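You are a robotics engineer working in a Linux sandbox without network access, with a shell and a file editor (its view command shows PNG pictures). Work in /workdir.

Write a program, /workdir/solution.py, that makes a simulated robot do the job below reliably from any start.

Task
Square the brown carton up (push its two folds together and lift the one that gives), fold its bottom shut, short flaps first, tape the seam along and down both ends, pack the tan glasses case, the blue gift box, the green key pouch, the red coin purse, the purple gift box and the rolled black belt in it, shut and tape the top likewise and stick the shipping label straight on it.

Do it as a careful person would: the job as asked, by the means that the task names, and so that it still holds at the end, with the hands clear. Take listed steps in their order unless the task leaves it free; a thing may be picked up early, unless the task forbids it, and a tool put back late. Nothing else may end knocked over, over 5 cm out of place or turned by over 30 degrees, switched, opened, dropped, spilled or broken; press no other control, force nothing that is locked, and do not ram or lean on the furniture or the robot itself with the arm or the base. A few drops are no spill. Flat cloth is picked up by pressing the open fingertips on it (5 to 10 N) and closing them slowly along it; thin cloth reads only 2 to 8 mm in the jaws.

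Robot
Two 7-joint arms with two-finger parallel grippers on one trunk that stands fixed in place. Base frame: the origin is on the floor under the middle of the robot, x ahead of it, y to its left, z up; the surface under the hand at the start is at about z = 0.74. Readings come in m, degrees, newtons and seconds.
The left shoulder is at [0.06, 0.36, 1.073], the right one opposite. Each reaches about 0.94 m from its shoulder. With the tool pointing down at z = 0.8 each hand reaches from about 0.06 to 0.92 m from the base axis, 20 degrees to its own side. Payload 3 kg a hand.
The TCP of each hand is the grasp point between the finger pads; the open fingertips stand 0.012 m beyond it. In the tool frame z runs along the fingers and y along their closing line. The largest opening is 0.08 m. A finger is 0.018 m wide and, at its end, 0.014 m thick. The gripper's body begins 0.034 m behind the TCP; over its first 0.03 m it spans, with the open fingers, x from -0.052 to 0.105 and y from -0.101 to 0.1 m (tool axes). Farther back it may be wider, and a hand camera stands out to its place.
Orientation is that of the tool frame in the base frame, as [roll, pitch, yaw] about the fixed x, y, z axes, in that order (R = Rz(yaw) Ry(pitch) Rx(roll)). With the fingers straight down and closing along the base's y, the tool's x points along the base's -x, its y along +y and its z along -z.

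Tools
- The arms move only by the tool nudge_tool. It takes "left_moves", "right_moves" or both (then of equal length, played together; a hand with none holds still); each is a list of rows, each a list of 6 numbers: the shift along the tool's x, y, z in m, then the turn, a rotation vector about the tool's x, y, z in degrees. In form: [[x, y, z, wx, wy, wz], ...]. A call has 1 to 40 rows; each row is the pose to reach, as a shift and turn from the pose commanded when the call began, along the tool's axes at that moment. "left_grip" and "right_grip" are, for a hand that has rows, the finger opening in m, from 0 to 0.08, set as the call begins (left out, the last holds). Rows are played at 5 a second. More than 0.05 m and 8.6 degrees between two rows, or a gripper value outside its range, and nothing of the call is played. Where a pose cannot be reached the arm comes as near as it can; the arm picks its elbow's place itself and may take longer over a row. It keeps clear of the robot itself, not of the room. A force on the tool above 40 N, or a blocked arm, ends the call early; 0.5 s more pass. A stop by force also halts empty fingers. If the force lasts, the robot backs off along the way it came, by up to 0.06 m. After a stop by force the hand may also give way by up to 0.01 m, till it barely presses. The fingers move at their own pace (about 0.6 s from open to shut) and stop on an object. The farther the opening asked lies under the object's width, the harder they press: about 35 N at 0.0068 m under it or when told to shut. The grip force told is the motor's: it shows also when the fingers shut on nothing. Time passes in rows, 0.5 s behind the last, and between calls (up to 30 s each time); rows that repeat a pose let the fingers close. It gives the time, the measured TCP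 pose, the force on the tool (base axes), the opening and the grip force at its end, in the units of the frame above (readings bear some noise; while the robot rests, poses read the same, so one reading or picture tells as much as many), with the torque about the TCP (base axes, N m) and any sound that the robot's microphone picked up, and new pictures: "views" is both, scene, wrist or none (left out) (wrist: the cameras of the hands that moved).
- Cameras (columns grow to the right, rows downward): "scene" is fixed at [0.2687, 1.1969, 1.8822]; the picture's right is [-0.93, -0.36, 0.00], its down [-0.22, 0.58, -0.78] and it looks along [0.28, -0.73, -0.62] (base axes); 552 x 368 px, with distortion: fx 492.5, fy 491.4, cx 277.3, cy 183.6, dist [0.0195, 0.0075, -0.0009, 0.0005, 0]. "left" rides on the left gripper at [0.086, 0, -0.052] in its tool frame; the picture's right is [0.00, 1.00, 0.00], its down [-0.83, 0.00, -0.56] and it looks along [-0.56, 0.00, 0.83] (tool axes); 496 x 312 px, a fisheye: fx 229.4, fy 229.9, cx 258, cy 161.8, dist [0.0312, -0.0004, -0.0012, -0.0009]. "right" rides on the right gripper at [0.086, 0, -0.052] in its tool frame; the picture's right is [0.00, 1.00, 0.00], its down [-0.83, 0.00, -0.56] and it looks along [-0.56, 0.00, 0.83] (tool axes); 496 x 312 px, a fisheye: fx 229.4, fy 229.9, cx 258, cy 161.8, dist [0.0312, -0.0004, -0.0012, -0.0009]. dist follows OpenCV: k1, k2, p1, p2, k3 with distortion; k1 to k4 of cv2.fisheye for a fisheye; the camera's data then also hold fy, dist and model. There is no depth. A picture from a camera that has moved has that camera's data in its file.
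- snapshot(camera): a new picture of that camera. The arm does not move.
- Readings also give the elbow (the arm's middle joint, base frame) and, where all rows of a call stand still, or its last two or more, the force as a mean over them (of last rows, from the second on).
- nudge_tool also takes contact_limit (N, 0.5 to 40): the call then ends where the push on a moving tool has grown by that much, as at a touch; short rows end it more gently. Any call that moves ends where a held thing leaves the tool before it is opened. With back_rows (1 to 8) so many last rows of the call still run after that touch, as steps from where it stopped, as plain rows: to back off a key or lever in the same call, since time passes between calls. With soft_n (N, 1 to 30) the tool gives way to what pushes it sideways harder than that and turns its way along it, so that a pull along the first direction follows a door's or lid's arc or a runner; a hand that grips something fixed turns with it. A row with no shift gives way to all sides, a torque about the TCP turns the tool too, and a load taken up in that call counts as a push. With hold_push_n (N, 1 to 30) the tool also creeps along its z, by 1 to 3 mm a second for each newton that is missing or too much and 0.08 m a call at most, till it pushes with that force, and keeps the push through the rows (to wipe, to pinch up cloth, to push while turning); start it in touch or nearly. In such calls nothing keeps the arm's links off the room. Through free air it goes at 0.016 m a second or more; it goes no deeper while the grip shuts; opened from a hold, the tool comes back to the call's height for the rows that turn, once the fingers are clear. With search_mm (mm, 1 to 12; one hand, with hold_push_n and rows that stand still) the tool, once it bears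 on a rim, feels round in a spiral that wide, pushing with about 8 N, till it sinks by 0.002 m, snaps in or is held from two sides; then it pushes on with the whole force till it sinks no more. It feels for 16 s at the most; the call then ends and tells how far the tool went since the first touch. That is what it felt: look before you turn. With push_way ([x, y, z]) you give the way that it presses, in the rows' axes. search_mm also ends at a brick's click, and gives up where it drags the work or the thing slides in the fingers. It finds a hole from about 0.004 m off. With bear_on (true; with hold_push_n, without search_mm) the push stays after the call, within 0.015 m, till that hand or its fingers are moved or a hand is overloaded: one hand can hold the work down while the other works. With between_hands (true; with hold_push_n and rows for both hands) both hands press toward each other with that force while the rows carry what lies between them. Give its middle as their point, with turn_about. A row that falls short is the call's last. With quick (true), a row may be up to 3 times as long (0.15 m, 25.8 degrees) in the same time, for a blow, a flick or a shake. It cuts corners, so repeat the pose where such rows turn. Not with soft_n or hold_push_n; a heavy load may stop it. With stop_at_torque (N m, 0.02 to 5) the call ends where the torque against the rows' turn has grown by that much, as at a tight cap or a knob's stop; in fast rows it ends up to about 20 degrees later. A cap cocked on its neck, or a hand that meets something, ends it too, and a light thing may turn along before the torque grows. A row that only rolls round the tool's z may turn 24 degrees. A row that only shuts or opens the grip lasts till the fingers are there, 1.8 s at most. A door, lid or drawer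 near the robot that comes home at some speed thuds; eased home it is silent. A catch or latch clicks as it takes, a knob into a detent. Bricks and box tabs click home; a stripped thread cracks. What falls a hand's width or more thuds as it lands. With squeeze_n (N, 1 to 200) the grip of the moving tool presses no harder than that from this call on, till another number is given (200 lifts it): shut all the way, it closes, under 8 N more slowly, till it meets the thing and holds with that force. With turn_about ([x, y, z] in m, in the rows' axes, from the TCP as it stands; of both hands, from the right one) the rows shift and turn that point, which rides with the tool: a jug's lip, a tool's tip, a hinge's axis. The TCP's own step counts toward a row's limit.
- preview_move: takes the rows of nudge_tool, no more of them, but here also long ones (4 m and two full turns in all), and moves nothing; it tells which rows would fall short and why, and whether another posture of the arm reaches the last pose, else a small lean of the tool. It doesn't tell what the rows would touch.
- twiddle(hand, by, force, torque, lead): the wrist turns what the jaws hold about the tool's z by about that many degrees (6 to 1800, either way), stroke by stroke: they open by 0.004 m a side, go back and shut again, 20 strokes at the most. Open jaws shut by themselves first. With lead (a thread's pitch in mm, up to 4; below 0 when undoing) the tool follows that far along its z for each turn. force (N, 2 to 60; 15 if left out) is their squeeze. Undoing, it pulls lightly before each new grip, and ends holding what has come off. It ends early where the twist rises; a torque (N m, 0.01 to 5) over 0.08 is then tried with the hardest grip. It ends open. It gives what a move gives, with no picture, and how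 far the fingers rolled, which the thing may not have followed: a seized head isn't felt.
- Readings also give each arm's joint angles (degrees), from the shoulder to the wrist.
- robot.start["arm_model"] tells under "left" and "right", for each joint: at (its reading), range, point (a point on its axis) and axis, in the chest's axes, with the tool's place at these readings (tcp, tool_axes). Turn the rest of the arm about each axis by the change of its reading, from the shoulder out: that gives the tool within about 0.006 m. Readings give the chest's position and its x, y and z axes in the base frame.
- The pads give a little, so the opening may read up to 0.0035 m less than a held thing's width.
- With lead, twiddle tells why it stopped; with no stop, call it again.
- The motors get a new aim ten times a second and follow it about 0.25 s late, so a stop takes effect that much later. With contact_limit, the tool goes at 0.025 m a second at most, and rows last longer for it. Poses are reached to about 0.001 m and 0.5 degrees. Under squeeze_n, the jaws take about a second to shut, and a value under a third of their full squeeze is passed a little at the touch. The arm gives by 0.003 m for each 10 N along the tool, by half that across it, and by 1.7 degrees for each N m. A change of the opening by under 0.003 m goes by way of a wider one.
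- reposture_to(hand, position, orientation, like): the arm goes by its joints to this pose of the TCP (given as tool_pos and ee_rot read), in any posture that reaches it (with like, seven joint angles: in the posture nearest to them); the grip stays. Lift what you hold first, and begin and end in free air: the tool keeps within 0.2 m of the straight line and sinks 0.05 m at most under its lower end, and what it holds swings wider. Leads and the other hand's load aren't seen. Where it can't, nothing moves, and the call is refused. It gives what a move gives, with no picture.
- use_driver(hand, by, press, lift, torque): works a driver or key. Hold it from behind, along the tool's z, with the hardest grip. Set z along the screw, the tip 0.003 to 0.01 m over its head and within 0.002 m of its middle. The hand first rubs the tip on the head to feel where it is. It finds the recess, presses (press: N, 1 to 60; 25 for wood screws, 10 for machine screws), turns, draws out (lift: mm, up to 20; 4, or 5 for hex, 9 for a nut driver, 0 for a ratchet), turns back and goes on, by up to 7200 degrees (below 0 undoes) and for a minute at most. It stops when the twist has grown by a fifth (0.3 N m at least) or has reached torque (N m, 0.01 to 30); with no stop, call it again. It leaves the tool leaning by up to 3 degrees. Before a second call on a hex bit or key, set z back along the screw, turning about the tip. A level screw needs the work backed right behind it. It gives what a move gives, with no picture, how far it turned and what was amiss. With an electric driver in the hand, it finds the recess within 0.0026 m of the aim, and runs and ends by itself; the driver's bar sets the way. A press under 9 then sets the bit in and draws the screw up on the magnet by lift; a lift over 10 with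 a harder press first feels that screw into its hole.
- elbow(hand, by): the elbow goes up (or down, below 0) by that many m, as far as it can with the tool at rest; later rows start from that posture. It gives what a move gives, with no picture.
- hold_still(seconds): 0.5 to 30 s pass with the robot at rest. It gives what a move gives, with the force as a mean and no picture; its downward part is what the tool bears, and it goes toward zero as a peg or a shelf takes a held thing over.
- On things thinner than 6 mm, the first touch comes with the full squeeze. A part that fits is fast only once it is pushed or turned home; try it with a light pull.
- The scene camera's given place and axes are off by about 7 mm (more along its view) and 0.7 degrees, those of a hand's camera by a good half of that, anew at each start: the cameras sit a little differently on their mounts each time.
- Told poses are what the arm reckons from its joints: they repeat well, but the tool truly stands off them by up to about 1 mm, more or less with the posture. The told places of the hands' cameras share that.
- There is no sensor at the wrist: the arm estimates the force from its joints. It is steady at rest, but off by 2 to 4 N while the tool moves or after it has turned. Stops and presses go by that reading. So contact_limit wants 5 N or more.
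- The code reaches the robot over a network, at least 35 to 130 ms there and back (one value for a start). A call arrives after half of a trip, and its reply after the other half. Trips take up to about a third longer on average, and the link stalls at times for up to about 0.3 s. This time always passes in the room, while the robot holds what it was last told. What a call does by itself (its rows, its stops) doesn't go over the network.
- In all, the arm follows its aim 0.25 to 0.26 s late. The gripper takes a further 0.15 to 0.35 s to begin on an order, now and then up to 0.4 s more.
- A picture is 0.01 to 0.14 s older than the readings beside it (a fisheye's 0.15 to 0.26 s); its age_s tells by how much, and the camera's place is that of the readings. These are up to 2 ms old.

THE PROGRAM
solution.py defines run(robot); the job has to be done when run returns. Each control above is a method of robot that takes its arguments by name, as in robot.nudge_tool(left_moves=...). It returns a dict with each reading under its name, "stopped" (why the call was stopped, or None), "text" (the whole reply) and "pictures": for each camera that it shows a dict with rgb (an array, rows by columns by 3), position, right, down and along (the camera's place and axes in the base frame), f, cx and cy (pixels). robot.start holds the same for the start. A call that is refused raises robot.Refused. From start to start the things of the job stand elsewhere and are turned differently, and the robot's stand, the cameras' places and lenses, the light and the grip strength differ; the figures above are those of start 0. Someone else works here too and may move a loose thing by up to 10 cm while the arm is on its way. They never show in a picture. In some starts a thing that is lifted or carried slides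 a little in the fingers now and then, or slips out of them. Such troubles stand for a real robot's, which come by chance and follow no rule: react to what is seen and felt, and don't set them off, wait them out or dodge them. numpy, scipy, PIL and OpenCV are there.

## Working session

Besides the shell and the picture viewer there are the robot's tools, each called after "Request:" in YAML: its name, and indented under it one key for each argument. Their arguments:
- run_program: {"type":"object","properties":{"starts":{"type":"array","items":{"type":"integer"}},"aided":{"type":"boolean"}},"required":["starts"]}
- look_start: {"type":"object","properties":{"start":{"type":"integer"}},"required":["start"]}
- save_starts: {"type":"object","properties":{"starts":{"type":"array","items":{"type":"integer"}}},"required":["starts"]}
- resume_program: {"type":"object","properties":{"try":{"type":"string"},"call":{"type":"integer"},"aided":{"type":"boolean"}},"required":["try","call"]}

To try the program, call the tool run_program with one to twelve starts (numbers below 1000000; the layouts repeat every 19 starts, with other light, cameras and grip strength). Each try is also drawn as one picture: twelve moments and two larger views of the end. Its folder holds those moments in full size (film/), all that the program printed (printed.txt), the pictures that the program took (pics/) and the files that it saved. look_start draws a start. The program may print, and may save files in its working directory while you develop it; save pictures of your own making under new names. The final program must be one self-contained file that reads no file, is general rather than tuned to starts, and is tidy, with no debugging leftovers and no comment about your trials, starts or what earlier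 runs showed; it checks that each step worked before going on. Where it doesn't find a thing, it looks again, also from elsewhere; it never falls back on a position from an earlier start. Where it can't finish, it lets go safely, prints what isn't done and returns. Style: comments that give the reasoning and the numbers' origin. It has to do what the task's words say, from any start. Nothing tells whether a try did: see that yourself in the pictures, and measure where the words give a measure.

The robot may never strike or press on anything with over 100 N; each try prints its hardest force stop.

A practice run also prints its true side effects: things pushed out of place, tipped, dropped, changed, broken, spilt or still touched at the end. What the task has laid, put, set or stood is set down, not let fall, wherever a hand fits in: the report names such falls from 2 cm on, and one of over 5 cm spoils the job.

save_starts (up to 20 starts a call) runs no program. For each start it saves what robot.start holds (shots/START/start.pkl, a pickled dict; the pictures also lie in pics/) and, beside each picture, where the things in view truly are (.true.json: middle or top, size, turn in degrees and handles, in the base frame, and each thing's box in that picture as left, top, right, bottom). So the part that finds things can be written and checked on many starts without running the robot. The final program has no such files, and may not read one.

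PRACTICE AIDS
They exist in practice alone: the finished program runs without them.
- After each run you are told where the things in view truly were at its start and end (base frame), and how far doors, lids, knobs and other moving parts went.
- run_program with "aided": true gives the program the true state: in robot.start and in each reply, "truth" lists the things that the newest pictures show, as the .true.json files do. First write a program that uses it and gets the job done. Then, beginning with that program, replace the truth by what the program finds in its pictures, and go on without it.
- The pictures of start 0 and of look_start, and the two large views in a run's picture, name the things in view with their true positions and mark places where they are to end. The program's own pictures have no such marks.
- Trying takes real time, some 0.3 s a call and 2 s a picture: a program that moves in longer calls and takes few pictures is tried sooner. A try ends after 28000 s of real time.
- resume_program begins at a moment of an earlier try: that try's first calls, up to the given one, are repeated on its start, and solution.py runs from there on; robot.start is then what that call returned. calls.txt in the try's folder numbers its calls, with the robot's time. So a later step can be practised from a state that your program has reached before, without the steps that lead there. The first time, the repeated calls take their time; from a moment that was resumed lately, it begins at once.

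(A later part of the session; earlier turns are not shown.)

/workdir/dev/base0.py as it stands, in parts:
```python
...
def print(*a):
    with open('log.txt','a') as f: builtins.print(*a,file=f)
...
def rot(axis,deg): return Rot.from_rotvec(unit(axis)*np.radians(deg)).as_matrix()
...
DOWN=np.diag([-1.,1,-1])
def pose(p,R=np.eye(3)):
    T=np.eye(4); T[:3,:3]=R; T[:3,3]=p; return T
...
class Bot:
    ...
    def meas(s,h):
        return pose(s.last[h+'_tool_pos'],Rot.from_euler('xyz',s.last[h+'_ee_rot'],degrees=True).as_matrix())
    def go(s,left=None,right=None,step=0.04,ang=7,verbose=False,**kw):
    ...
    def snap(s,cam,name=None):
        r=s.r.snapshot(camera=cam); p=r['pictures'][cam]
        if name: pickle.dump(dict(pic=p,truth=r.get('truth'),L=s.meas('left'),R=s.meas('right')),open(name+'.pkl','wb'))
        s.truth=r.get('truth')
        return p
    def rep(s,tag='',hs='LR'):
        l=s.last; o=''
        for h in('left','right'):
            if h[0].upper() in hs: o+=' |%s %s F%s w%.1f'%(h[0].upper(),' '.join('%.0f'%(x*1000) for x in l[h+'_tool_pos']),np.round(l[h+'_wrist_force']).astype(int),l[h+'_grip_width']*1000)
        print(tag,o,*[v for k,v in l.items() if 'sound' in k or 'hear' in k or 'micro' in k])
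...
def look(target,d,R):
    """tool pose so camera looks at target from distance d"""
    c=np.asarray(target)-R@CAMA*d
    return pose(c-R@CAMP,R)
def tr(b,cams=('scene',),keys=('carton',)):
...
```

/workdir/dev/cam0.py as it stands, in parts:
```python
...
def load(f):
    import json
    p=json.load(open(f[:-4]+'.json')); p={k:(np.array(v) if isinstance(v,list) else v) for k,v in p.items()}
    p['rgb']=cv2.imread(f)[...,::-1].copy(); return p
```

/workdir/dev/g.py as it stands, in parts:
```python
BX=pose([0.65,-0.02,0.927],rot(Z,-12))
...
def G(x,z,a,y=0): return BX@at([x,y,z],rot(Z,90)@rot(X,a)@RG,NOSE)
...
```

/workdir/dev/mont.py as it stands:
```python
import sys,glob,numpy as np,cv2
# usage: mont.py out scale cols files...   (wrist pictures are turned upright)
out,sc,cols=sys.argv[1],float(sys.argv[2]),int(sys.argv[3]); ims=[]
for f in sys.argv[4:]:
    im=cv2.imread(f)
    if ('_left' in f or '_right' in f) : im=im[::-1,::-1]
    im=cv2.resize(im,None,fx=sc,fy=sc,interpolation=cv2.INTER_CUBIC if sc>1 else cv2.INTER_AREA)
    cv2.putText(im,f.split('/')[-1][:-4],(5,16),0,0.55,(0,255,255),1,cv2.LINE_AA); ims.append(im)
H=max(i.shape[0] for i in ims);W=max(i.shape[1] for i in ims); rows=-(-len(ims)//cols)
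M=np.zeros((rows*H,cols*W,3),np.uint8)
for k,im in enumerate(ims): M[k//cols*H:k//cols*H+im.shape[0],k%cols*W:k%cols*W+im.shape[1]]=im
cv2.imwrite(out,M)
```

View /workdir/v/a.png

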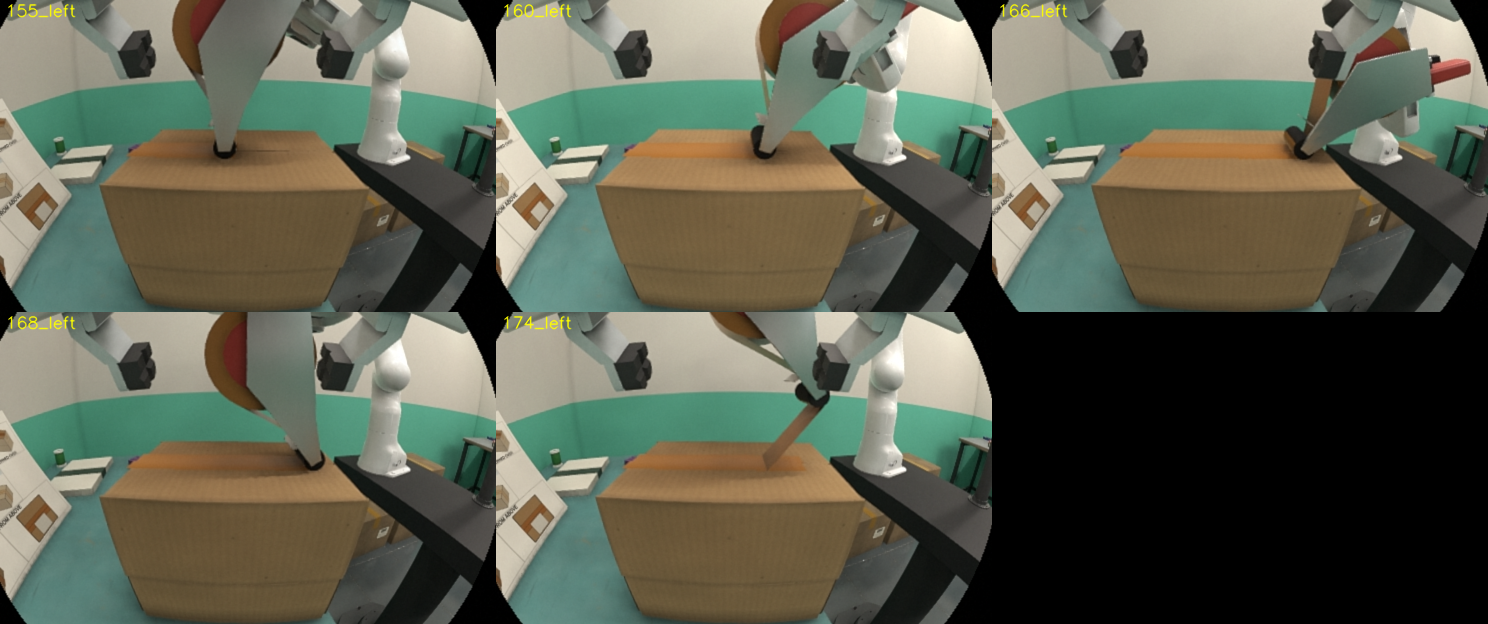

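```bash
cd /workdir; ls; cat dev/base0.py; cat dev/g.py; cat dev/e14.py; cat dev/last.sh
```

```text
dev
pics
runs
shots
solution.py
start0
v
import numpy as np, cv2, pickle, builtins
def print(*a):
    with open('log.txt','a') as f: builtins.print(*a,file=f)
from scipy.spatial.transform import Rotation as Rot, Slerp
def unit(v):
    v=np.asarray(v,float); return v/np.linalg.norm(v)
def rot(axis,deg): return Rot.from_rotvec(unit(axis)*np.radians(deg)).as_matrix()
X,Y,Z=np.eye(3)
DOWN=np.diag([-1.,1,-1])
def pose(p,R=np.eye(3)):
    T=np.eye(4); T[:3,:3]=R; T[:3,3]=p; return T
def interp(A,B,s):
    r=Rot.from_matrix(A[:3,:3].T@B[:3,:3]).as_rotvec()
    return pose(A[:3,3]*(1-s)+B[:3,3]*s,A[:3,:3]@Rot.from_rotvec(r*s).as_matrix())
def dist(A,B):
    return np.linalg.norm(A[:3,3]-B[:3,3]),np.degrees(Rot.from_matrix(A[:3,:3].T@B[:3,:3]).magnitude())
class Bot:
    def __init__(s,robot):
        s.r=robot; s.last=robot.start; s.cmd={h:s.meas(h) for h in('left','right')}; s.n=0
    def meas(s,h):
        return pose(s.last[h+'_tool_pos'],Rot.from_euler('xyz',s.last[h+'_ee_rot'],degrees=True).as_matrix())
    def go(s,left=None,right=None,step=0.04,ang=7,verbose=False,**kw):
        W={h:(w if isinstance(w,list) else [w]) for h,w in(('left',left),('right',right)) if w is not None}
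        n=max(len(w) for w in W.values())
        rows={h:[] for h in W}; cur={h:s.cmd[h] for h in W}
        for i in range(n):
            nxt={h:W[h][min(i,len(W[h])-1)] for h in W}
            k=max(1,max(int(np.ceil(max(dist(cur[h],nxt[h])[0]/step,dist(cur[h],nxt[h])[1]/ang)-1e-6)) for h in W))
            for h in W: rows[h]+=[interp(cur[h],nxt[h],(j+1)/k) for j in range(k)]
            cur=nxt
        N=len(next(iter(rows.values())))
        views=kw.pop('views',None)
        for a in range(0,N,40):
            args=dict(kw)
            for h in W:
                I=np.linalg.inv(s.cmd[h]); rr=[]
                for T in rows[h][a:a+40]:
                    D=I@T; rr.append([float(x) for x in D[:3,3]]+[float(x) for x in Rot.from_matrix(D[:3,:3]).as_rotvec(degrees=True)])
                args[h+'_moves']=rr
            if views and a+40>=N: args['views']=views
            s.last=s.r.nudge_tool(**args)
            if verbose: print(s.last['text'])
            for l in s.last['text'].split('\n'):
                if not l.startswith(('left_','right_','clock','chest','left joints','right joints','stopped in','stops so far','heard')) and 'out of reach' not in l: print('   !',l[:300])
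            for h in W:
                T=rows[h][min(a+40,N)-1]; d=dist(T,s.meas(h))
                if s.last['stopped'] or 'hold_push_n' in kw or 'soft_n' in kw or (h+" hand out of reach") in s.last["text"]:
                    print('resync',h,(s.last['stopped'] or '')[:70],np.round(d,4),*[l[55:] for l in s.last['text'].split('\n') if 'out of reach' in l]); s.cmd[h]=s.meas(h)
                else: s.cmd[h]=T
            if s.last['stopped']: break
        return s.last
    def snap(s,cam,name=None):
        r=s.r.snapshot(camera=cam); p=r['pictures'][cam]
        if name: pickle.dump(dict(pic=p,truth=r.get('truth'),L=s.meas('left'),R=s.meas('right')),open(name+'.pkl','wb'))
        s.truth=r.get('truth')
        return p
    def rep(s,tag='',hs='LR'):
        l=s.last; o=''
        for h in('left','right'):
            if h[0].upper() in hs: o+=' |%s %s F%s w%.1f'%(h[0].upper(),' '.join('%.0f'%(x*1000) for x in l[h+'_tool_pos']),np.round(l[h+'_wrist_force']).astype(int),l[h+'_grip_width']*1000)
        print(tag,o,*[v for k,v in l.items() if 'sound' in k or 'hear' in k or 'micro' in k])
CAMP=np.array([0.086,0,-0.052]); CAMA=unit([-0.5625,0,0.8268])
def look(target,d,R):
    """tool pose so camera looks at target from distance d"""
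    c=np.asarray(target)-R@CAMA*d
    return pose(c-R@CAMP,R)
def tr(b,cams=('scene',),keys=('carton',)):
    d={}
    for c in cams:
        b.snap(c)
        for t in b.truth: d[t['name']]=t
    o=[]
    for n,t in d.items():
        if any(k in n for k in keys):
            if 'now' in t: o.append('%s=%g'%(n.replace('brown carton ',''),t['now']))
            else: o.append('%s %s yaw %s tilt %s'%(n,t.get('centre',t.get('top')),t.get('yaw'),t.get('tilt')))
    print('   TRUTH','; '.join(o))
LIM=np.array([[-164,164],[-99,99],[-164,164],[6,174],[-164,164],[-33,179],[-209,119]],float)
LINK=np.array([[0,0,0],[0,0,0],[0,0,0],[0.0825,0,0.316],[-0.0825,0,0.384],[0,0,0],[-0.088,0,0]])
def fk(h,q):
    s=1 if h=='right' else -1
    p=np.array([0.06,-0.36*s,1.073]); R=np.eye(3); P=[];A=[]
    for i in range(7):
        p=p+R@LINK[i]; a=np.radians(q[i])
        if i%2:
            A.append(R[:,1]); c,n=np.cos(a),np.sin(a); R=R@np.array([[c,0,n],[0,1,0],[-n,0,c]])
        else:
            A.append(s*R[:,2]); c,n=np.cos(a),s*np.sin(a); R=R@np.array([[c,-n,0],[n,c,0],[0,0,1]])
        P.append(p)
    return pose(p+0.207*R[:,2],R),np.array(P),np.array(A)
def ik(h,T,q,it=30,centre=0.0):
    q=np.array(q,float)
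    for k in range(it):
        F,P,A=fk(h,q)
        e=np.r_[T[:3,3]-F[:3,3],0.3*Rot.from_matrix(T[:3,:3]@F[:3,:3].T).as_rotvec()]
        if np.abs(e).max()<1e-4 and (not centre or k>it*0.7): break
        J=np.vstack([np.cross(A,F[:3,3]-P).T,0.3*A.T])
        Ji=J.T@np.linalg.inv(J@J.T+1e-4*np.eye(6)); dq=Ji@e
        if centre and k<=it*0.7:
            u=(q-LIM.mean(1))/(np.diff(LIM)[:,0]/2); dq+=(np.eye(7)-Ji@J)@(-centre*u**3)
        dq*=min(1,0.3/(np.abs(dq).max()+1e-9))
        q=np.clip(q+np.degrees(dq),LIM[:,0],LIM[:,1])
    return q,np.linalg.norm(e)
def track(h,q,W):
    A=fk(h,q)[0]; worst=0; mar=999
    for B in W:
        d=dist(A,B); k=max(1,int(np.ceil(max(d[0]/0.03,d[1]/6))))
        for j in range(k):
            q,e=ik(h,interp(A,B,(j+1)/k),q); worst=max(worst,e); mar=min(mar,np.abs(q[:,None]-LIM).min())
        A=B
    return q,worst,mar
def H(h,roll,tilt=0):
    s=1 if h=='left' else -1
    z=np.array([0,-s,0.]); x=Z; R=np.array([x,np.cross(z,x),z]).T
    return rot(X,s*tilt)@rot(Y,roll)@R
def at(p,R,q=(0,0,0.012)): return pose(np.array(p,float)-R@np.array(q,float),R)
BX=pose([0.65,-0.02,0.927],rot(Z,-12))
NOSE=np.array([-0.196,-0.034,0]);RG=np.array([Z,-Y,X]).T
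def G(x,z,a,y=0): return BX@at([x,y,z],rot(Z,90)@rot(X,a)@RG,NOSE)
def Lf(h,phi,r=0.055,off=0.003):
    s=1 if h=='left' else -1; t=np.radians(phi)
    p=[0,s*(0.087-r*np.sin(t)+off*np.cos(t)),r*np.cos(t)+off*np.sin(t)]
    return BX@at(p,rot(X,-s*25)@rot(Z,-s*90)@DOWN,(-0.009 if phi<60 else 0.009,0,0.012))
def run(robot):
    global BX
    b=Bot(robot); b.cmd['right']=G(0.07,0.014,0); BX=pose([0.6487,-0.024,0.927],rot(Z,-12))
    b.go(right=G(0.07,0.012,0))
    b.go(left=[pose([0,0,0.05])@b.cmd['left'],pose([0.6,0.2,1.02],rot(Z,-40)@DOWN),BX@look([0.0,0,0.01],0.26,rot(Z,-90)@rot(Y,-35)@DOWN)]); b.rep('off')
    x=0.07
    for a in(-10,-20,-30,-40,-50,-60,-70):
        b.go(right=G(x,0.011+a*0.00004,a)); x-=0.022
        b.go(right=G(x,0.011+a*0.00004,a),step=0.005); b.rep('%g %g'%(x,a),'R')
        if a in(-30,-50,-70): b.snap('left')
    b.go(right=G(x,0.012,0)); b.rep('back','R'); b.snap('left')
    for z in(0.02,0.03,0.045,0.06,0.08):
        b.go(right=G(x,z,0)); b.rep('up %g'%z,'R')
    b.snap('left')
#!/bin/bash
# last.sh npics scale cols
cd /workdir; R=$(ls -d runs/* | tail -1); cat $R/log.txt; tail -1 $R/calls.txt; python3 dev/mont.py v/a.png ${2:-0.8} ${3:-4} $(ls $R/pics/*.png | tail -${1:-4}); date
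```

```bash
cd /workdir; cat dev/e11.py; echo ------; cat dev/e12.py; echo -----; cat dev/e13.py; echo; cat runs/022_start2/calls.txt | tail -30; cat runs/022_start2/log.txt
```

```text
def run(robot):
    b=Bot(robot); RL=rot(Y,-15)@DOWN
    b.go(right=pose([0.70,-0.367,0.95],DOWN),left=BX@at([-0.06,0,0.000],RL)); b.rep('held')
    T=pose([0.697,-0.3965,0.769],DOWN)
    b.go(right=[pose([0,0,0.06])@T,T],step=0.02)
    b.go(right=b.cmd['right'],right_grip=0)
    b.go(right=[pose([0,0,0.1])@T,pose([0.70,-0.367,1.1],DOWN),pose([-0.02,-0.15,0])@G(0.16,0.03,5),G(0.16,0.03,5),G(0.155,-0.05,5)]); b.rep('ready'); print(b.last['right_joint angles'])
    tr(b,('left','right','scene'),('bottom flap','inside','tape'))
    for x in(0.137,0.132,0.127):
        b.go(right=G(x,-0.046,5)); b.rep(str(x))
    for z in(-0.03,-0.015,0.005):
        b.go(right=G(0.129,z,5),step=0.005); b.rep(str(z))
    tr(b,('scene',),('inside','tape'))
    b.go(right=[G(0.127,0.013,3),G(0.12,0.016,0),G(0.10,0.014,0)],step=0.005); b.rep('top')
    b.go(right=[G(0.07,0.014,0)],step=0.005); b.rep('top')
    tr(b,('left','scene'),('bottom flap','inside','tape'))
------
def run(robot):
    b=Bot(robot); b.cmd['right']=G(0.07,0.014,0)
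    print({k:v for k,v in b.last.items() if 'hear' in k or 'sound' in k})
    b.go(right=G(0.07,0.012,0))
    b.go(left=[pose([0,0,0.05])@b.cmd['left'],pose([0.6,0.15,1.02],rot(Z,-40)@DOWN),BX@look([0.09,0,0],0.22,rot(Z,-80)@rot(Y,-15)@DOWN)]); b.rep('off')
    tr(b,('left',),('bottom flap','tape'))
    for x in(0.05,0.03,0.01,-0.02,-0.05):
        b.go(right=G(x,0.012,0),step=0.005); b.rep(str(x),'R')
    tr(b,('left',),('bottom flap','inside','tape'))
    b.go(left=BX@look([0.12,0,-0.02],0.2,rot(Z,-120)@rot(Y,-20)@DOWN))
    tr(b,('left','scene'),('bottom flap','inside','tape'))
-----
def run(robot):
    global BX
    b=Bot(robot); b.cmd['right']=G(-0.05,0.012,0); BX=pose([0.6487,-0.024,0.927],rot(Z,-12))
    RL=rot(Z,-90)@rot(Y,-15)@DOWN
    b.go(left=[BX@at([0.06,0.05,0.04],RL),BX@at([0.06,0.05,-0.001],RL)],right=[G(-0.08,0.012,-10),G(-0.11,0.012,-25)],step=0.01); b.rep('held')
    W=[G(-0.122-0.009*np.sin(np.radians(t)),0.001+0.0105*np.cos(np.radians(t)),-25-t*0.45) for t in range(0,91,15)]
    b.go(right=W,step=0.005); b.rep('round')
    for z in(-0.025,-0.055):
        b.go(right=G(-0.130,z,-65),step=0.005); b.rep(str(z),'R')
    tr(b,('scene',),('inside','gun')); print(b.last['right_joint angles'])
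    for a in(-50,-40,-35,-30,-25,-15):
        t=np.radians(90+a); d=max(0.0125,-0.011*np.cos(t)+0.0235*np.sin(t))
        b.go(right=G(-0.119-d,-0.055,a)); b.rep(str(a),'R')
        if 'snap' in (b.last.get('heard') or ''): break
    b.snap('scene')
    for k in range(1,4):
        b.go(right=G(-0.119-d-0.01*k,-0.055-0.005*k,a)); b.rep('pull','R')
    tr(b,('scene',),('inside','gun'))
    b.go(right=[G(-0.2,-0.05,-30),G(-0.2,0.0,-20,-0.2)])
    T=b.cmd['left']; W=[BX@pose([0,0,0],rot(Z,t))@np.linalg.inv(BX)@T for t in range(0,100,6)]
    b.go(left=[pose([0,0,0.06])@T,pose([0.55,0.1,1.05],rot(Z,-40)@DOWN),BX@look([-0.12,0,-0.03],0.2,rot(Z,-20)@rot(Y,-35)@DOWN)]); tr(b,('left',),('inside','bottom flap'))
    b.go(left=[pose([0.55,0.1,1.05],rot(Z,-40)@DOWN),pose([0.75,0.15,1.0],rot(Z,-100)@DOWN),BX@look([0.12,0,-0.03],0.17,rot(Z,-125)@rot(Y,-15)@DOWN)]); b.snap('left')

83 189.6 s snapshot
84 190.6 s nudge_tool
85 190.6 s snapshot
86 191.6 s nudge_tool
87 191.7 s snapshot
88 192.7 s nudge_tool
89 192.8 s snapshot
90 194.2 s nudge_tool
91 194.2 s snapshot
92 196.2 s nudge_tool
93 196.3 s snapshot
94 200.5 s nudge_tool
95 201.7 s nudge_tool
96 204.3 s nudge_tool
97 205.4 s nudge_tool
98 213.2 s nudge_tool
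99 213.2 s snapshot
100 213.3 s snapshot
101 213.4 s snapshot
102 214.2 s nudge_tool
103 215.0 s nudge_tool
104 215.8 s nudge_tool
105 217.2 s nudge_tool
106 218.3 s nudge_tool
107 219.7 s nudge_tool
108 219.8 s snapshot
109 222.8 s nudge_tool
110 224.6 s nudge_tool
111 224.7 s snapshot
112 224.8 s snapshot
held  |L 589 -8 946 F[ 1  2 16] w79.6 |R 700 -368 950 F[-1 -1 -2] w49.9
ready  |L 589 -8 943 F[ 3  1 12] w79.6 |R 852 -64 1069 F[ 2  2 -6] w21.8
[-12.0, 58.3, 39.3, 64.1, 70.3, 55.4, 69.0]
   TRUTH brown carton inside [0.647, -0.024, 0.921] yaw -12.0 tilt None; left bottom flap=89.7; back bottom flap=89.2; front bottom flap=89; red tape gun [0.864, -0.065, 1.012] yaw 167.0 tilt 90
0.137  |L 589 -8 943 F[ 3  2 13] w79.6 |R 834 -60 1073 F[ 3  2 -8] w21.8
   ! heard: rip
0.132  |L 589 -8 943 F[ 3  1 12] w79.6 |R 830 -59 1072 F[ 5  1 -6] w21.8 rip
0.127  |L 588 -8 943 F[ 1  2 13] w79.6 |R 826 -58 1073 F[ 8  1 -6] w21.8
-0.03  |L 588 -8 943 F[ 2  2 13] w79.6 |R 827 -59 1088 F[ 5  2 -7] w21.8
-0.015  |L 588 -8 943 F[ 1  2 13] w79.6 |R 827 -58 1103 F[ 5  1 -7] w21.8
0.005  |L 589 -8 943 F[ 2  0 12] w79.6 |R 827 -58 1124 F[ 4  1 -4] w21.8
   TRUTH brown carton inside [0.647, -0.024, 0.921] yaw -12.0 tilt None; red tape gun [0.84, -0.06, 1.067] yaw 166.0 tilt 90
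   ! heard: snap, rip
top  |L 589 -8 942 F[ 3  0 10] w79.6 |R 782 -49 1137 F[ 3  0 -2] w21.8 snap, rip
   ! heard: rip
top  |L 589 -8 942 F[ 3  0 10] w79.6 |R 753 -42 1137 F[ 2  3 -3] w21.8 rip
   TRUTH brown carton inside [0.647, -0.024, 0.921] yaw -12.0 tilt None; left bottom flap=90; back bottom flap=90.3; front bottom flap=90.3; red tape gun [0.769, -0.045, 1.082] yaw 133.0 tilt 90
```

```bash
cd /workdir; ls runs; ls runs/025_start2/pics runs/024_start2/pics runs/022_start2/pics; cat runs/024_start2/log.txt; cat runs/025_start2/log.txt; python3 -c "
import json
d=json.load(open('shots/2/pics/000_scene.true.json')) if __import__('os').path.exists('shots/2/pics/000_scene.true.json') else None
print(d)"; ls shots/2 shots/2/pics
```

```text
002_start2
003_start2
003_start3
004_start15
004_start2
005_start15
005_start2
006_start2
007_start15
008_start15
009_start15
010_start15
011_start2
012_start11
012_start18
013_start2
014_start15
014_start2
015_start2
016_start2
017_start2
018_start2
019_start2
020_start2
021_start2
022_start2
023_start2
024_start2
025_start2
runs/022_start2/pics:
132_left.json
132_left.png
133_right.json
133_right.png
134_scene.json
134_scene.png
141_scene.json
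141_scene.png
144_left.json
144_left.png
145_scene.json
145_scene.png

runs/024_start2/pics:
161_scene.json
161_scene.png
168_scene.json
168_scene.png
172_scene.json
172_scene.png
175_left.json
175_left.png
177_left.json
177_left.png

runs/025_start2/pics:
155_left.json
155_left.png
160_left.json
160_left.png
166_left.json
166_left.png
168_left.json
168_left.png
174_left.json
174_left.png
   ! the left forearm leant on something, up to 16 N
   ! heard: rip
held  |L 718 16 943 F[ 0 -6 17] w80.0 |R 491 9 1132 F[3 2 1] w21.8 rip
round  |L 718 16 943 F[ 2 -6 16] w80.0 |R 359 38 1043 F[0 2 2] w21.8
-0.025  |R 360 39 1020 F[-8  3  9] w23.8
-0.055  |R 360 40 989 F[-10   4   9] w27.3
   TRUTH brown carton inside [0.665, -0.027, 0.921] yaw -9.0 tilt None; red tape gun [0.413, 0.033, 1.001] yaw -8.0 tilt 90
[-43.6, -22.6, 88.2, 159.0, 148.9, 83.8, -38.0]
-50  |R 391 32 1028 F[-12   4  12] w28.9
-40  |R 420 27 1050 F[-9  3 14] w29.6
-35  |R 434 24 1059 F[-12   2  21] w30.0
-30  |R 448 21 1067 F[-11   2  20] w30.8
-25  |R 462 19 1074 F[-12   3  28] w31.6
   ! heard: snap
resync right stopped in row 2 (right hand): the force on the tool passed its limit  [0.0181 7.9444]
-15  |R 481 16 1078 F[ 2  2 -7] w21.8 snap
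pull  |R 486 11 1066 F[ 2  2 -6] w21.8
pull  |R 477 12 1061 F[ 3  2 -6] w21.8
pull  |R 466 14 1056 F[ 3  1 -6] w21.8
   TRUTH brown carton inside [0.731, -0.033, 0.921] yaw -4.0 tilt None; red tape gun [0.495, 0.01, 1.013] yaw -5.0 tilt 92
   TRUTH brown carton inside [0.732, -0.033, 0.921] yaw -3.0 tilt None; left bottom flap=90; back bottom flap=90.2; front bottom flap=90.1
resync left  [ 0.0678 14.6196] n: row 19 (row 19: the arm is stretched; short by 0.006 m and 1.0 degrees)
off  |L 677 116 1032 F[ 4 -5  9] w80.0 |R 752 -46 1137 F[4 4 3] w21.8
0.048 -10  |R 696 -35 1140 F[4 1 6] w21.8 rip
0.026 -20  |R 641 -23 1136 F[3 1 6] w21.8 rip
0.004 -30  |R 587 -11 1126 F[4 2 3] w21.8 rip
-0.018 -40  |R 535 0 1110 F[3 0 2] w21.8 rip
-0.04 -50  |R 485 11 1089 F[3 0 2] w21.8 rip
-0.062 -60  |R 439 21 1064 F[3 1 1] w21.8 rip
-0.084 -70  |R 398 30 1035 F[ 3  1 -2] w21.8 rip
back  |R 600 -14 1134 F[ 2  2 -3] w21.8 rip, rip
up 0.02  |R 601 -14 1142 F[ 3  2 -7] w21.8
up 0.03  |R 601 -14 1153 F[ 2  3 -6] w21.8
up 0.045  |R 600 -14 1168 F[ 3  4 -6] w21.8
up 0.06  |R 600 -14 1182 F[ 2  2 -4] w21.8
up 0.08  |R 600 -14 1203 F[ 3  1 -7] w21.8
{'time_s': 0.0, 'things': [{'name': 'brown carton', 'centre': [0.738, 0.035, 0.742], 'size': [0.24, 0.101, 0.004], 'yaw': -90.0, 'tilt': 0, 'foot_top_z': [0.74, 0.743], 'box': [252, 181, 323, 236]}, {'name': 'tan glasses case', 'centre': [0.737, 0.368, 0.756], 'size': [0.134, 0.049, 0.032], 'yaw': 106.0, 'tilt': 0, 'foot_top_z': [0.74, 0.772], 'box': [206, 269, 251, 348]}, {'name': 'brown carton inside', 'top': [0.693, 0.035, 0.828], 'size': [0.228, 0.158], 'yaw': -90.0}, {'name': 'blue gift box', 'centre': [0.707, -0.547, 0.751], 'size': [0.095, 0.058, 0.022], 'yaw': -17.0, 'tilt': 0, 'foot_top_z': [0.74, 0.762], 'box': [347, 69, 383, 90]}, {'name':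 'green key pouch', 'centre': [0.595, -0.501, 0.751], 'size': [0.084, 0.04, 0.022], 'yaw': 97.0, 'tilt': 0, 'foot_top_z': [0.74, 0.762], 'box': [389, 81, 397, 101]}, {'name': 'red coin purse', 'centre': [0.735, 0.24, 0.752], 'size': [0.074, 0.05, 0.024], 'yaw': -167.0, 'tilt': 0, 'foot_top_z': [0.74, 0.764], 'box': [238, 241, 281, 270]}, {'name': 'purple gift box', 'centre': [0.88, -0.517, 0.754], 'size': [0.07, 0.045, 0.028], 'yaw': 151.0, 'tilt': 0, 'foot_top_z': [0.74, 0.768], 'box': [297, 65, 322, 83]}, {'name': 'rolled black belt', 'centre': [0.64, 0.277, 0.755], 'size': [0.056, 0.056, 0.03], 'yaw': 103.0, 'tilt': 0, 'foot_top_z': [0.74, 0.77], 'box': [285, 266, 317, 301]}, {'name': 'shipping label', 'centre': [0.848, 0.3, 0.815], 'size': [0.076, 0.114, 0.0], 'yaw': -90.0, 'tilt': 0, 'foot_top_z': [0.814, 0.816], 'box': [150, 217, 226, 263]}, {'name': 'brown carton right bottom flap', 'centre': [0.648, -0.17, 0.745], 'handles': [[0.613, -0.143, 0.744]], 'moves': 'turns', 'axis': [0.0, 1.0, -0.03], 'pivot': [0.691, -0.17, 0.745], 'now': -0.0, 'shut_open': [90.0, 0.0]}, {'name': 'brown carton back bottom flap', 'centre': [0.644, -0.135, 0.752], 'handles': [[0.609, -0.174, 0.752]], 'moves': 'turns', 'axis': [0.0, -1.0, 0.0], 'pivot': [0.687, -0.135, 0.752], 'now': 0.0, 'shut_open': [90.0, 0.0], 'box': [323, 128, 380, 189]}, {'name': 'brown carton left bottom flap', 'centre': [0.648, 0.07, 0.749], 'handles': [[0.613, 0.043, 0.75]], 'moves': 'turns', 'axis': [0.0, -1.0, 0.03], 'pivot': [0.691, 0.07, 0.749], 'now': 0.0, 'shut_open': [90.0, 0.0], 'box': [297, 181, 357, 244]}, {'name': 'brown carton back wall', 'centre': [0.738, -0.135, 0.752], 'moves': 'turns', 'axis': [-1.0, 0.0, 0.0], 'pivot': [0.738, -0.255, 0.75], 'now': 178.0, 'shut_open': [90.0, 0.0], 'box': [281, 120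, 348, 182]}, {'name': 'brown carton front bottom flap', 'centre': [0.644, 0.035, 0.742], 'handles': [[0.609, 0.074, 0.742]], 'moves': 'turns', 'axis': [0.0, 1.0, 0.0], 'pivot': [0.687, 0.035, 0.742], 'now': 0.0, 'shut_open': [90.0, 0.0], 'box': [299, 175, 365, 245]}, {'name': 'red tape gun', 'centre': [0.752, -0.35, 0.769], 'size': [0.307, 0.125, 0.058], 'yaw': 0.0, 'tilt': 0, 'foot_top_z': [0.74, 0.798], 'handles': [[0.658, -0.367, 0.769]], 'box': [289, 75, 391, 118]}, {'name': 'brown carton left wall', 'centre': [0.738, 0.07, 0.749], 'moves': 'turns', 'axis': [-1.0, 0.0, 0.0], 'pivot': [0.738, -0.015, 0.75], 'now': 2.0, 'shut_open': [90.0, 0.0], 'box': [254, 172, 321, 233]}]}
shots/2:
pics
start.pkl

shots/2/pics:
000_left.json
000_left.png
000_left.true.json
000_right.json
000_right.png
000_right.true.json
000_scene.json
000_scene.png
000_scene.true.json
```

View /workdir/start0/pics/000_scene.png

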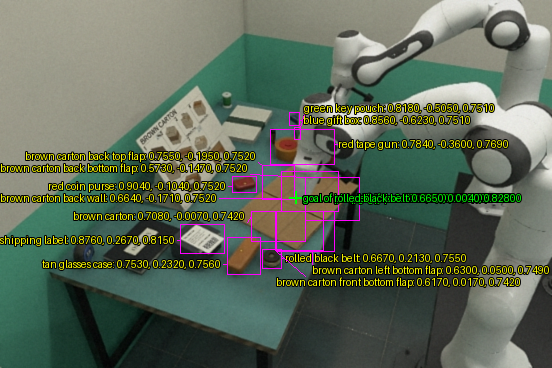

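```bash
cd /workdir; ls runs/00[2-9]*/pics runs/01[0-3]*/pics | head -150; ls v
```

```text
runs/002_start2/pics:
000_left.json
000_left.png
000_right.json
000_right.png
000_scene.json
000_scene.png
001_scene.json
001_scene.png
003_right.json
003_right.png
005_right.json
005_right.png
008_right.json
008_right.png
012_right.json
012_right.png
013_left.json
013_left.png
015_right.json
015_right.png
016_left.json
016_left.png
019_right.json
019_right.png
020_left.json
020_left.png
024_right.json
024_right.png
026_right.json
026_right.png
027_scene.json
027_scene.png
030_right.json
030_right.png
032_right.json
032_right.png
035_right.json
035_right.png
036_scene.json
036_scene.png

runs/003_start2/pics:
000_left.json
000_left.png
000_right.json
000_right.png
000_scene.json
000_scene.png
005_right.json
005_right.png
009_right.json
009_right.png
011_right.json
011_right.png
013_left.json
013_left.png
016_left.json
016_left.png
020_right.json
020_right.png
022_left.json
022_left.png
023_scene.json
023_scene.png

runs/003_start3/pics:
000_left.json
000_left.png
000_right.json
000_right.png
000_scene.json
000_scene.png
002_left.json
002_left.png
003_right.json
003_right.png
008_left.json
008_left.png
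009_right.json
009_right.png
010_scene.json
010_scene.png

runs/004_start15/pics:
000_left.json
000_left.png
000_right.json
000_right.png
000_scene.json
000_scene.png
012_left.json
012_left.png
019_left.json
019_left.png
025_left.json
025_left.png
028_left.json
028_left.png
030_left.json
030_left.png
032_left.json
032_left.png
035_left.json
035_left.png
037_left.json
037_left.png
039_left.json
039_left.png
040_scene.json
040_scene.png

runs/004_start2/pics:
000_left.json
000_left.png
000_right.json
000_right.png
000_scene.json
000_scene.png
005_left.json
005_left.png
006_right.json
006_right.png
008_scene.json
008_scene.png
010_scene.json
010_scene.png
012_scene.json
012_scene.png
014_scene.json
014_scene.png
016_scene.json
016_scene.png
018_scene.json
018_scene.png
020_scene.json
020_scene.png
022_scene.json
022_scene.png
023_left.json
023_left.png
026_left.json
026_left.png

runs/005_start15/pics:
000_left.json
000_left.png
000_right.json
000_right.png
000_scene.json
a.png
b.png
c.png
r0.png
s0.png
scene0.png
scene1.png
```

```bash
cd /workdir; python3 dev/mont.py v/a.png 1.0 3 runs/002_start2/pics/0{12,15,19,24,26,30}_right.png runs/003_start2/pics/0{05,09,11}_right.png
```

```text
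(no output)
```

View /workdir/v/a.png

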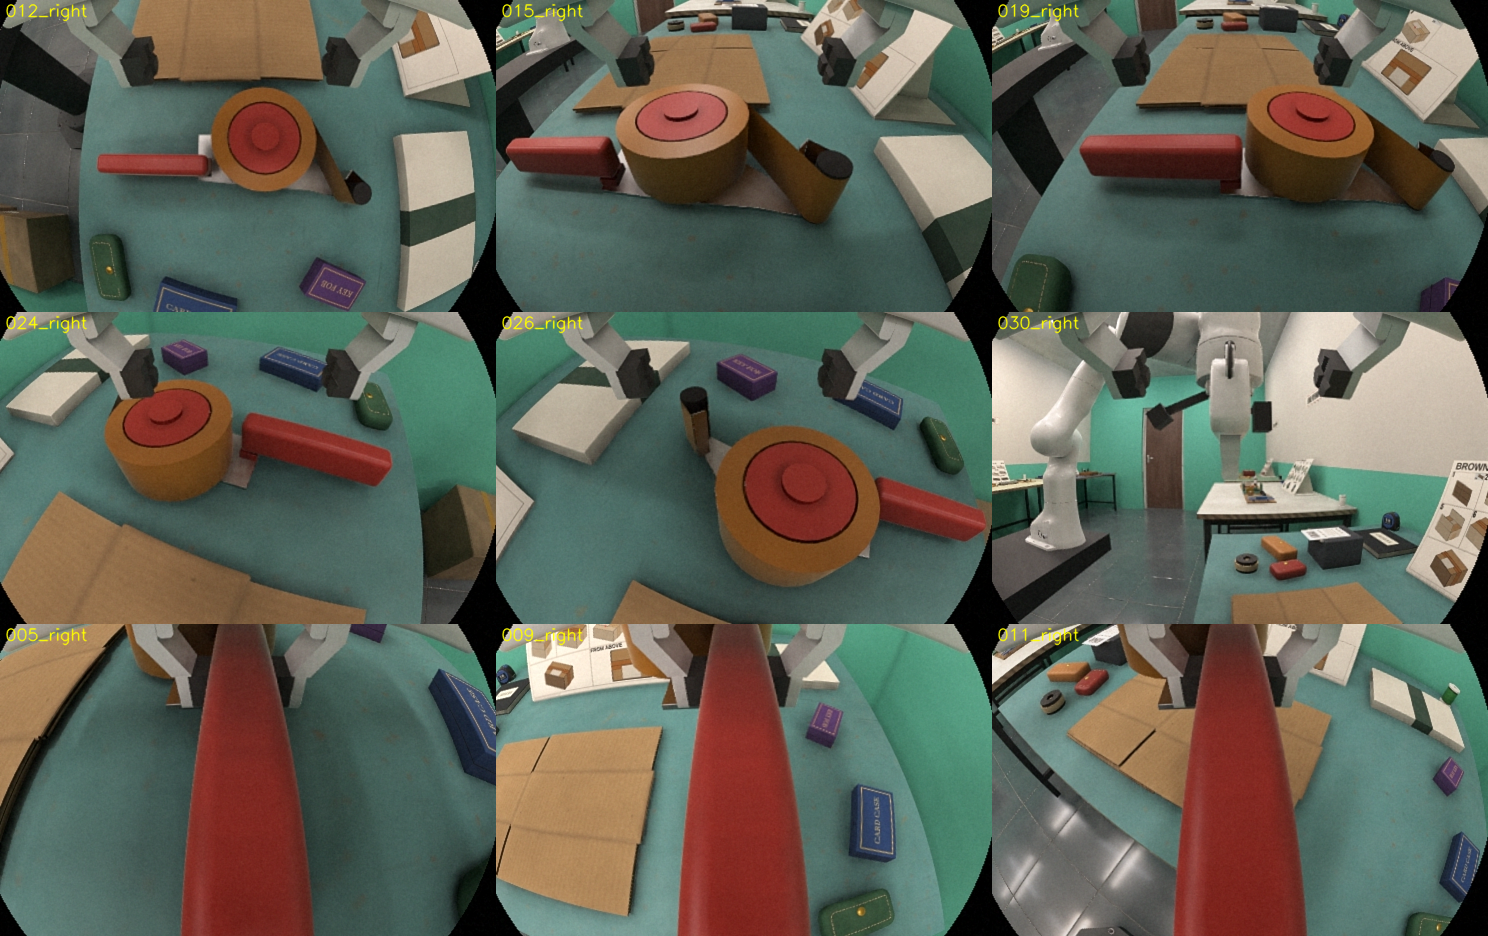

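```bash
cd /workdir; cat > dev/e15.py <<'E'
def run(robot):
    global BX
    b=Bot(robot); b.cmd['right']=G(0.155,-0.05,5); BX=pose([0.6475,-0.024,0.927],rot(Z,-12))
    for x in(0.14,0.134,0.13,0.126,0.122):
        b.go(right=G(x,-0.055,5)); b.rep(str(x),'R')
    for z in(-0.045,-0.035,-0.025,-0.015,-0.004):
        b.go(right=G(0.122,z,5),step=0.005); b.rep(str(z),'R')
    for x,z in((0.13,0.0),(0.131,0.007),(0.127,0.012),(0.12,0.014),(0.11,0.012),(0.09,0.012),(0.04,0.012)):
        b.go(right=G(x,z,5 if x>0.115 else 0),step=0.005); b.rep('%g %g'%(x,z),'R')
    tr(b,('scene',),('inside','tape'))
    b.go(left=[pose([0,0,0.05])@b.meas('left'),pose([0.6,0.2,1.02],rot(Z,-40)@DOWN)])
    b.go(right=G(-0.05,0.012,-20),step=0.01); b.rep('mid','R')
    b.go(left=[pose([0.75,0.2,1.02],rot(Z,-100)@DOWN),BX@look([0.124,0,-0.02],0.17,rot(Z,-150)@rot(Y,0)@DOWN)]); b.snap('left')
E
cat dev/base0.py dev/g.py dev/e15.py > solution.py
```

```text
(no output)
```

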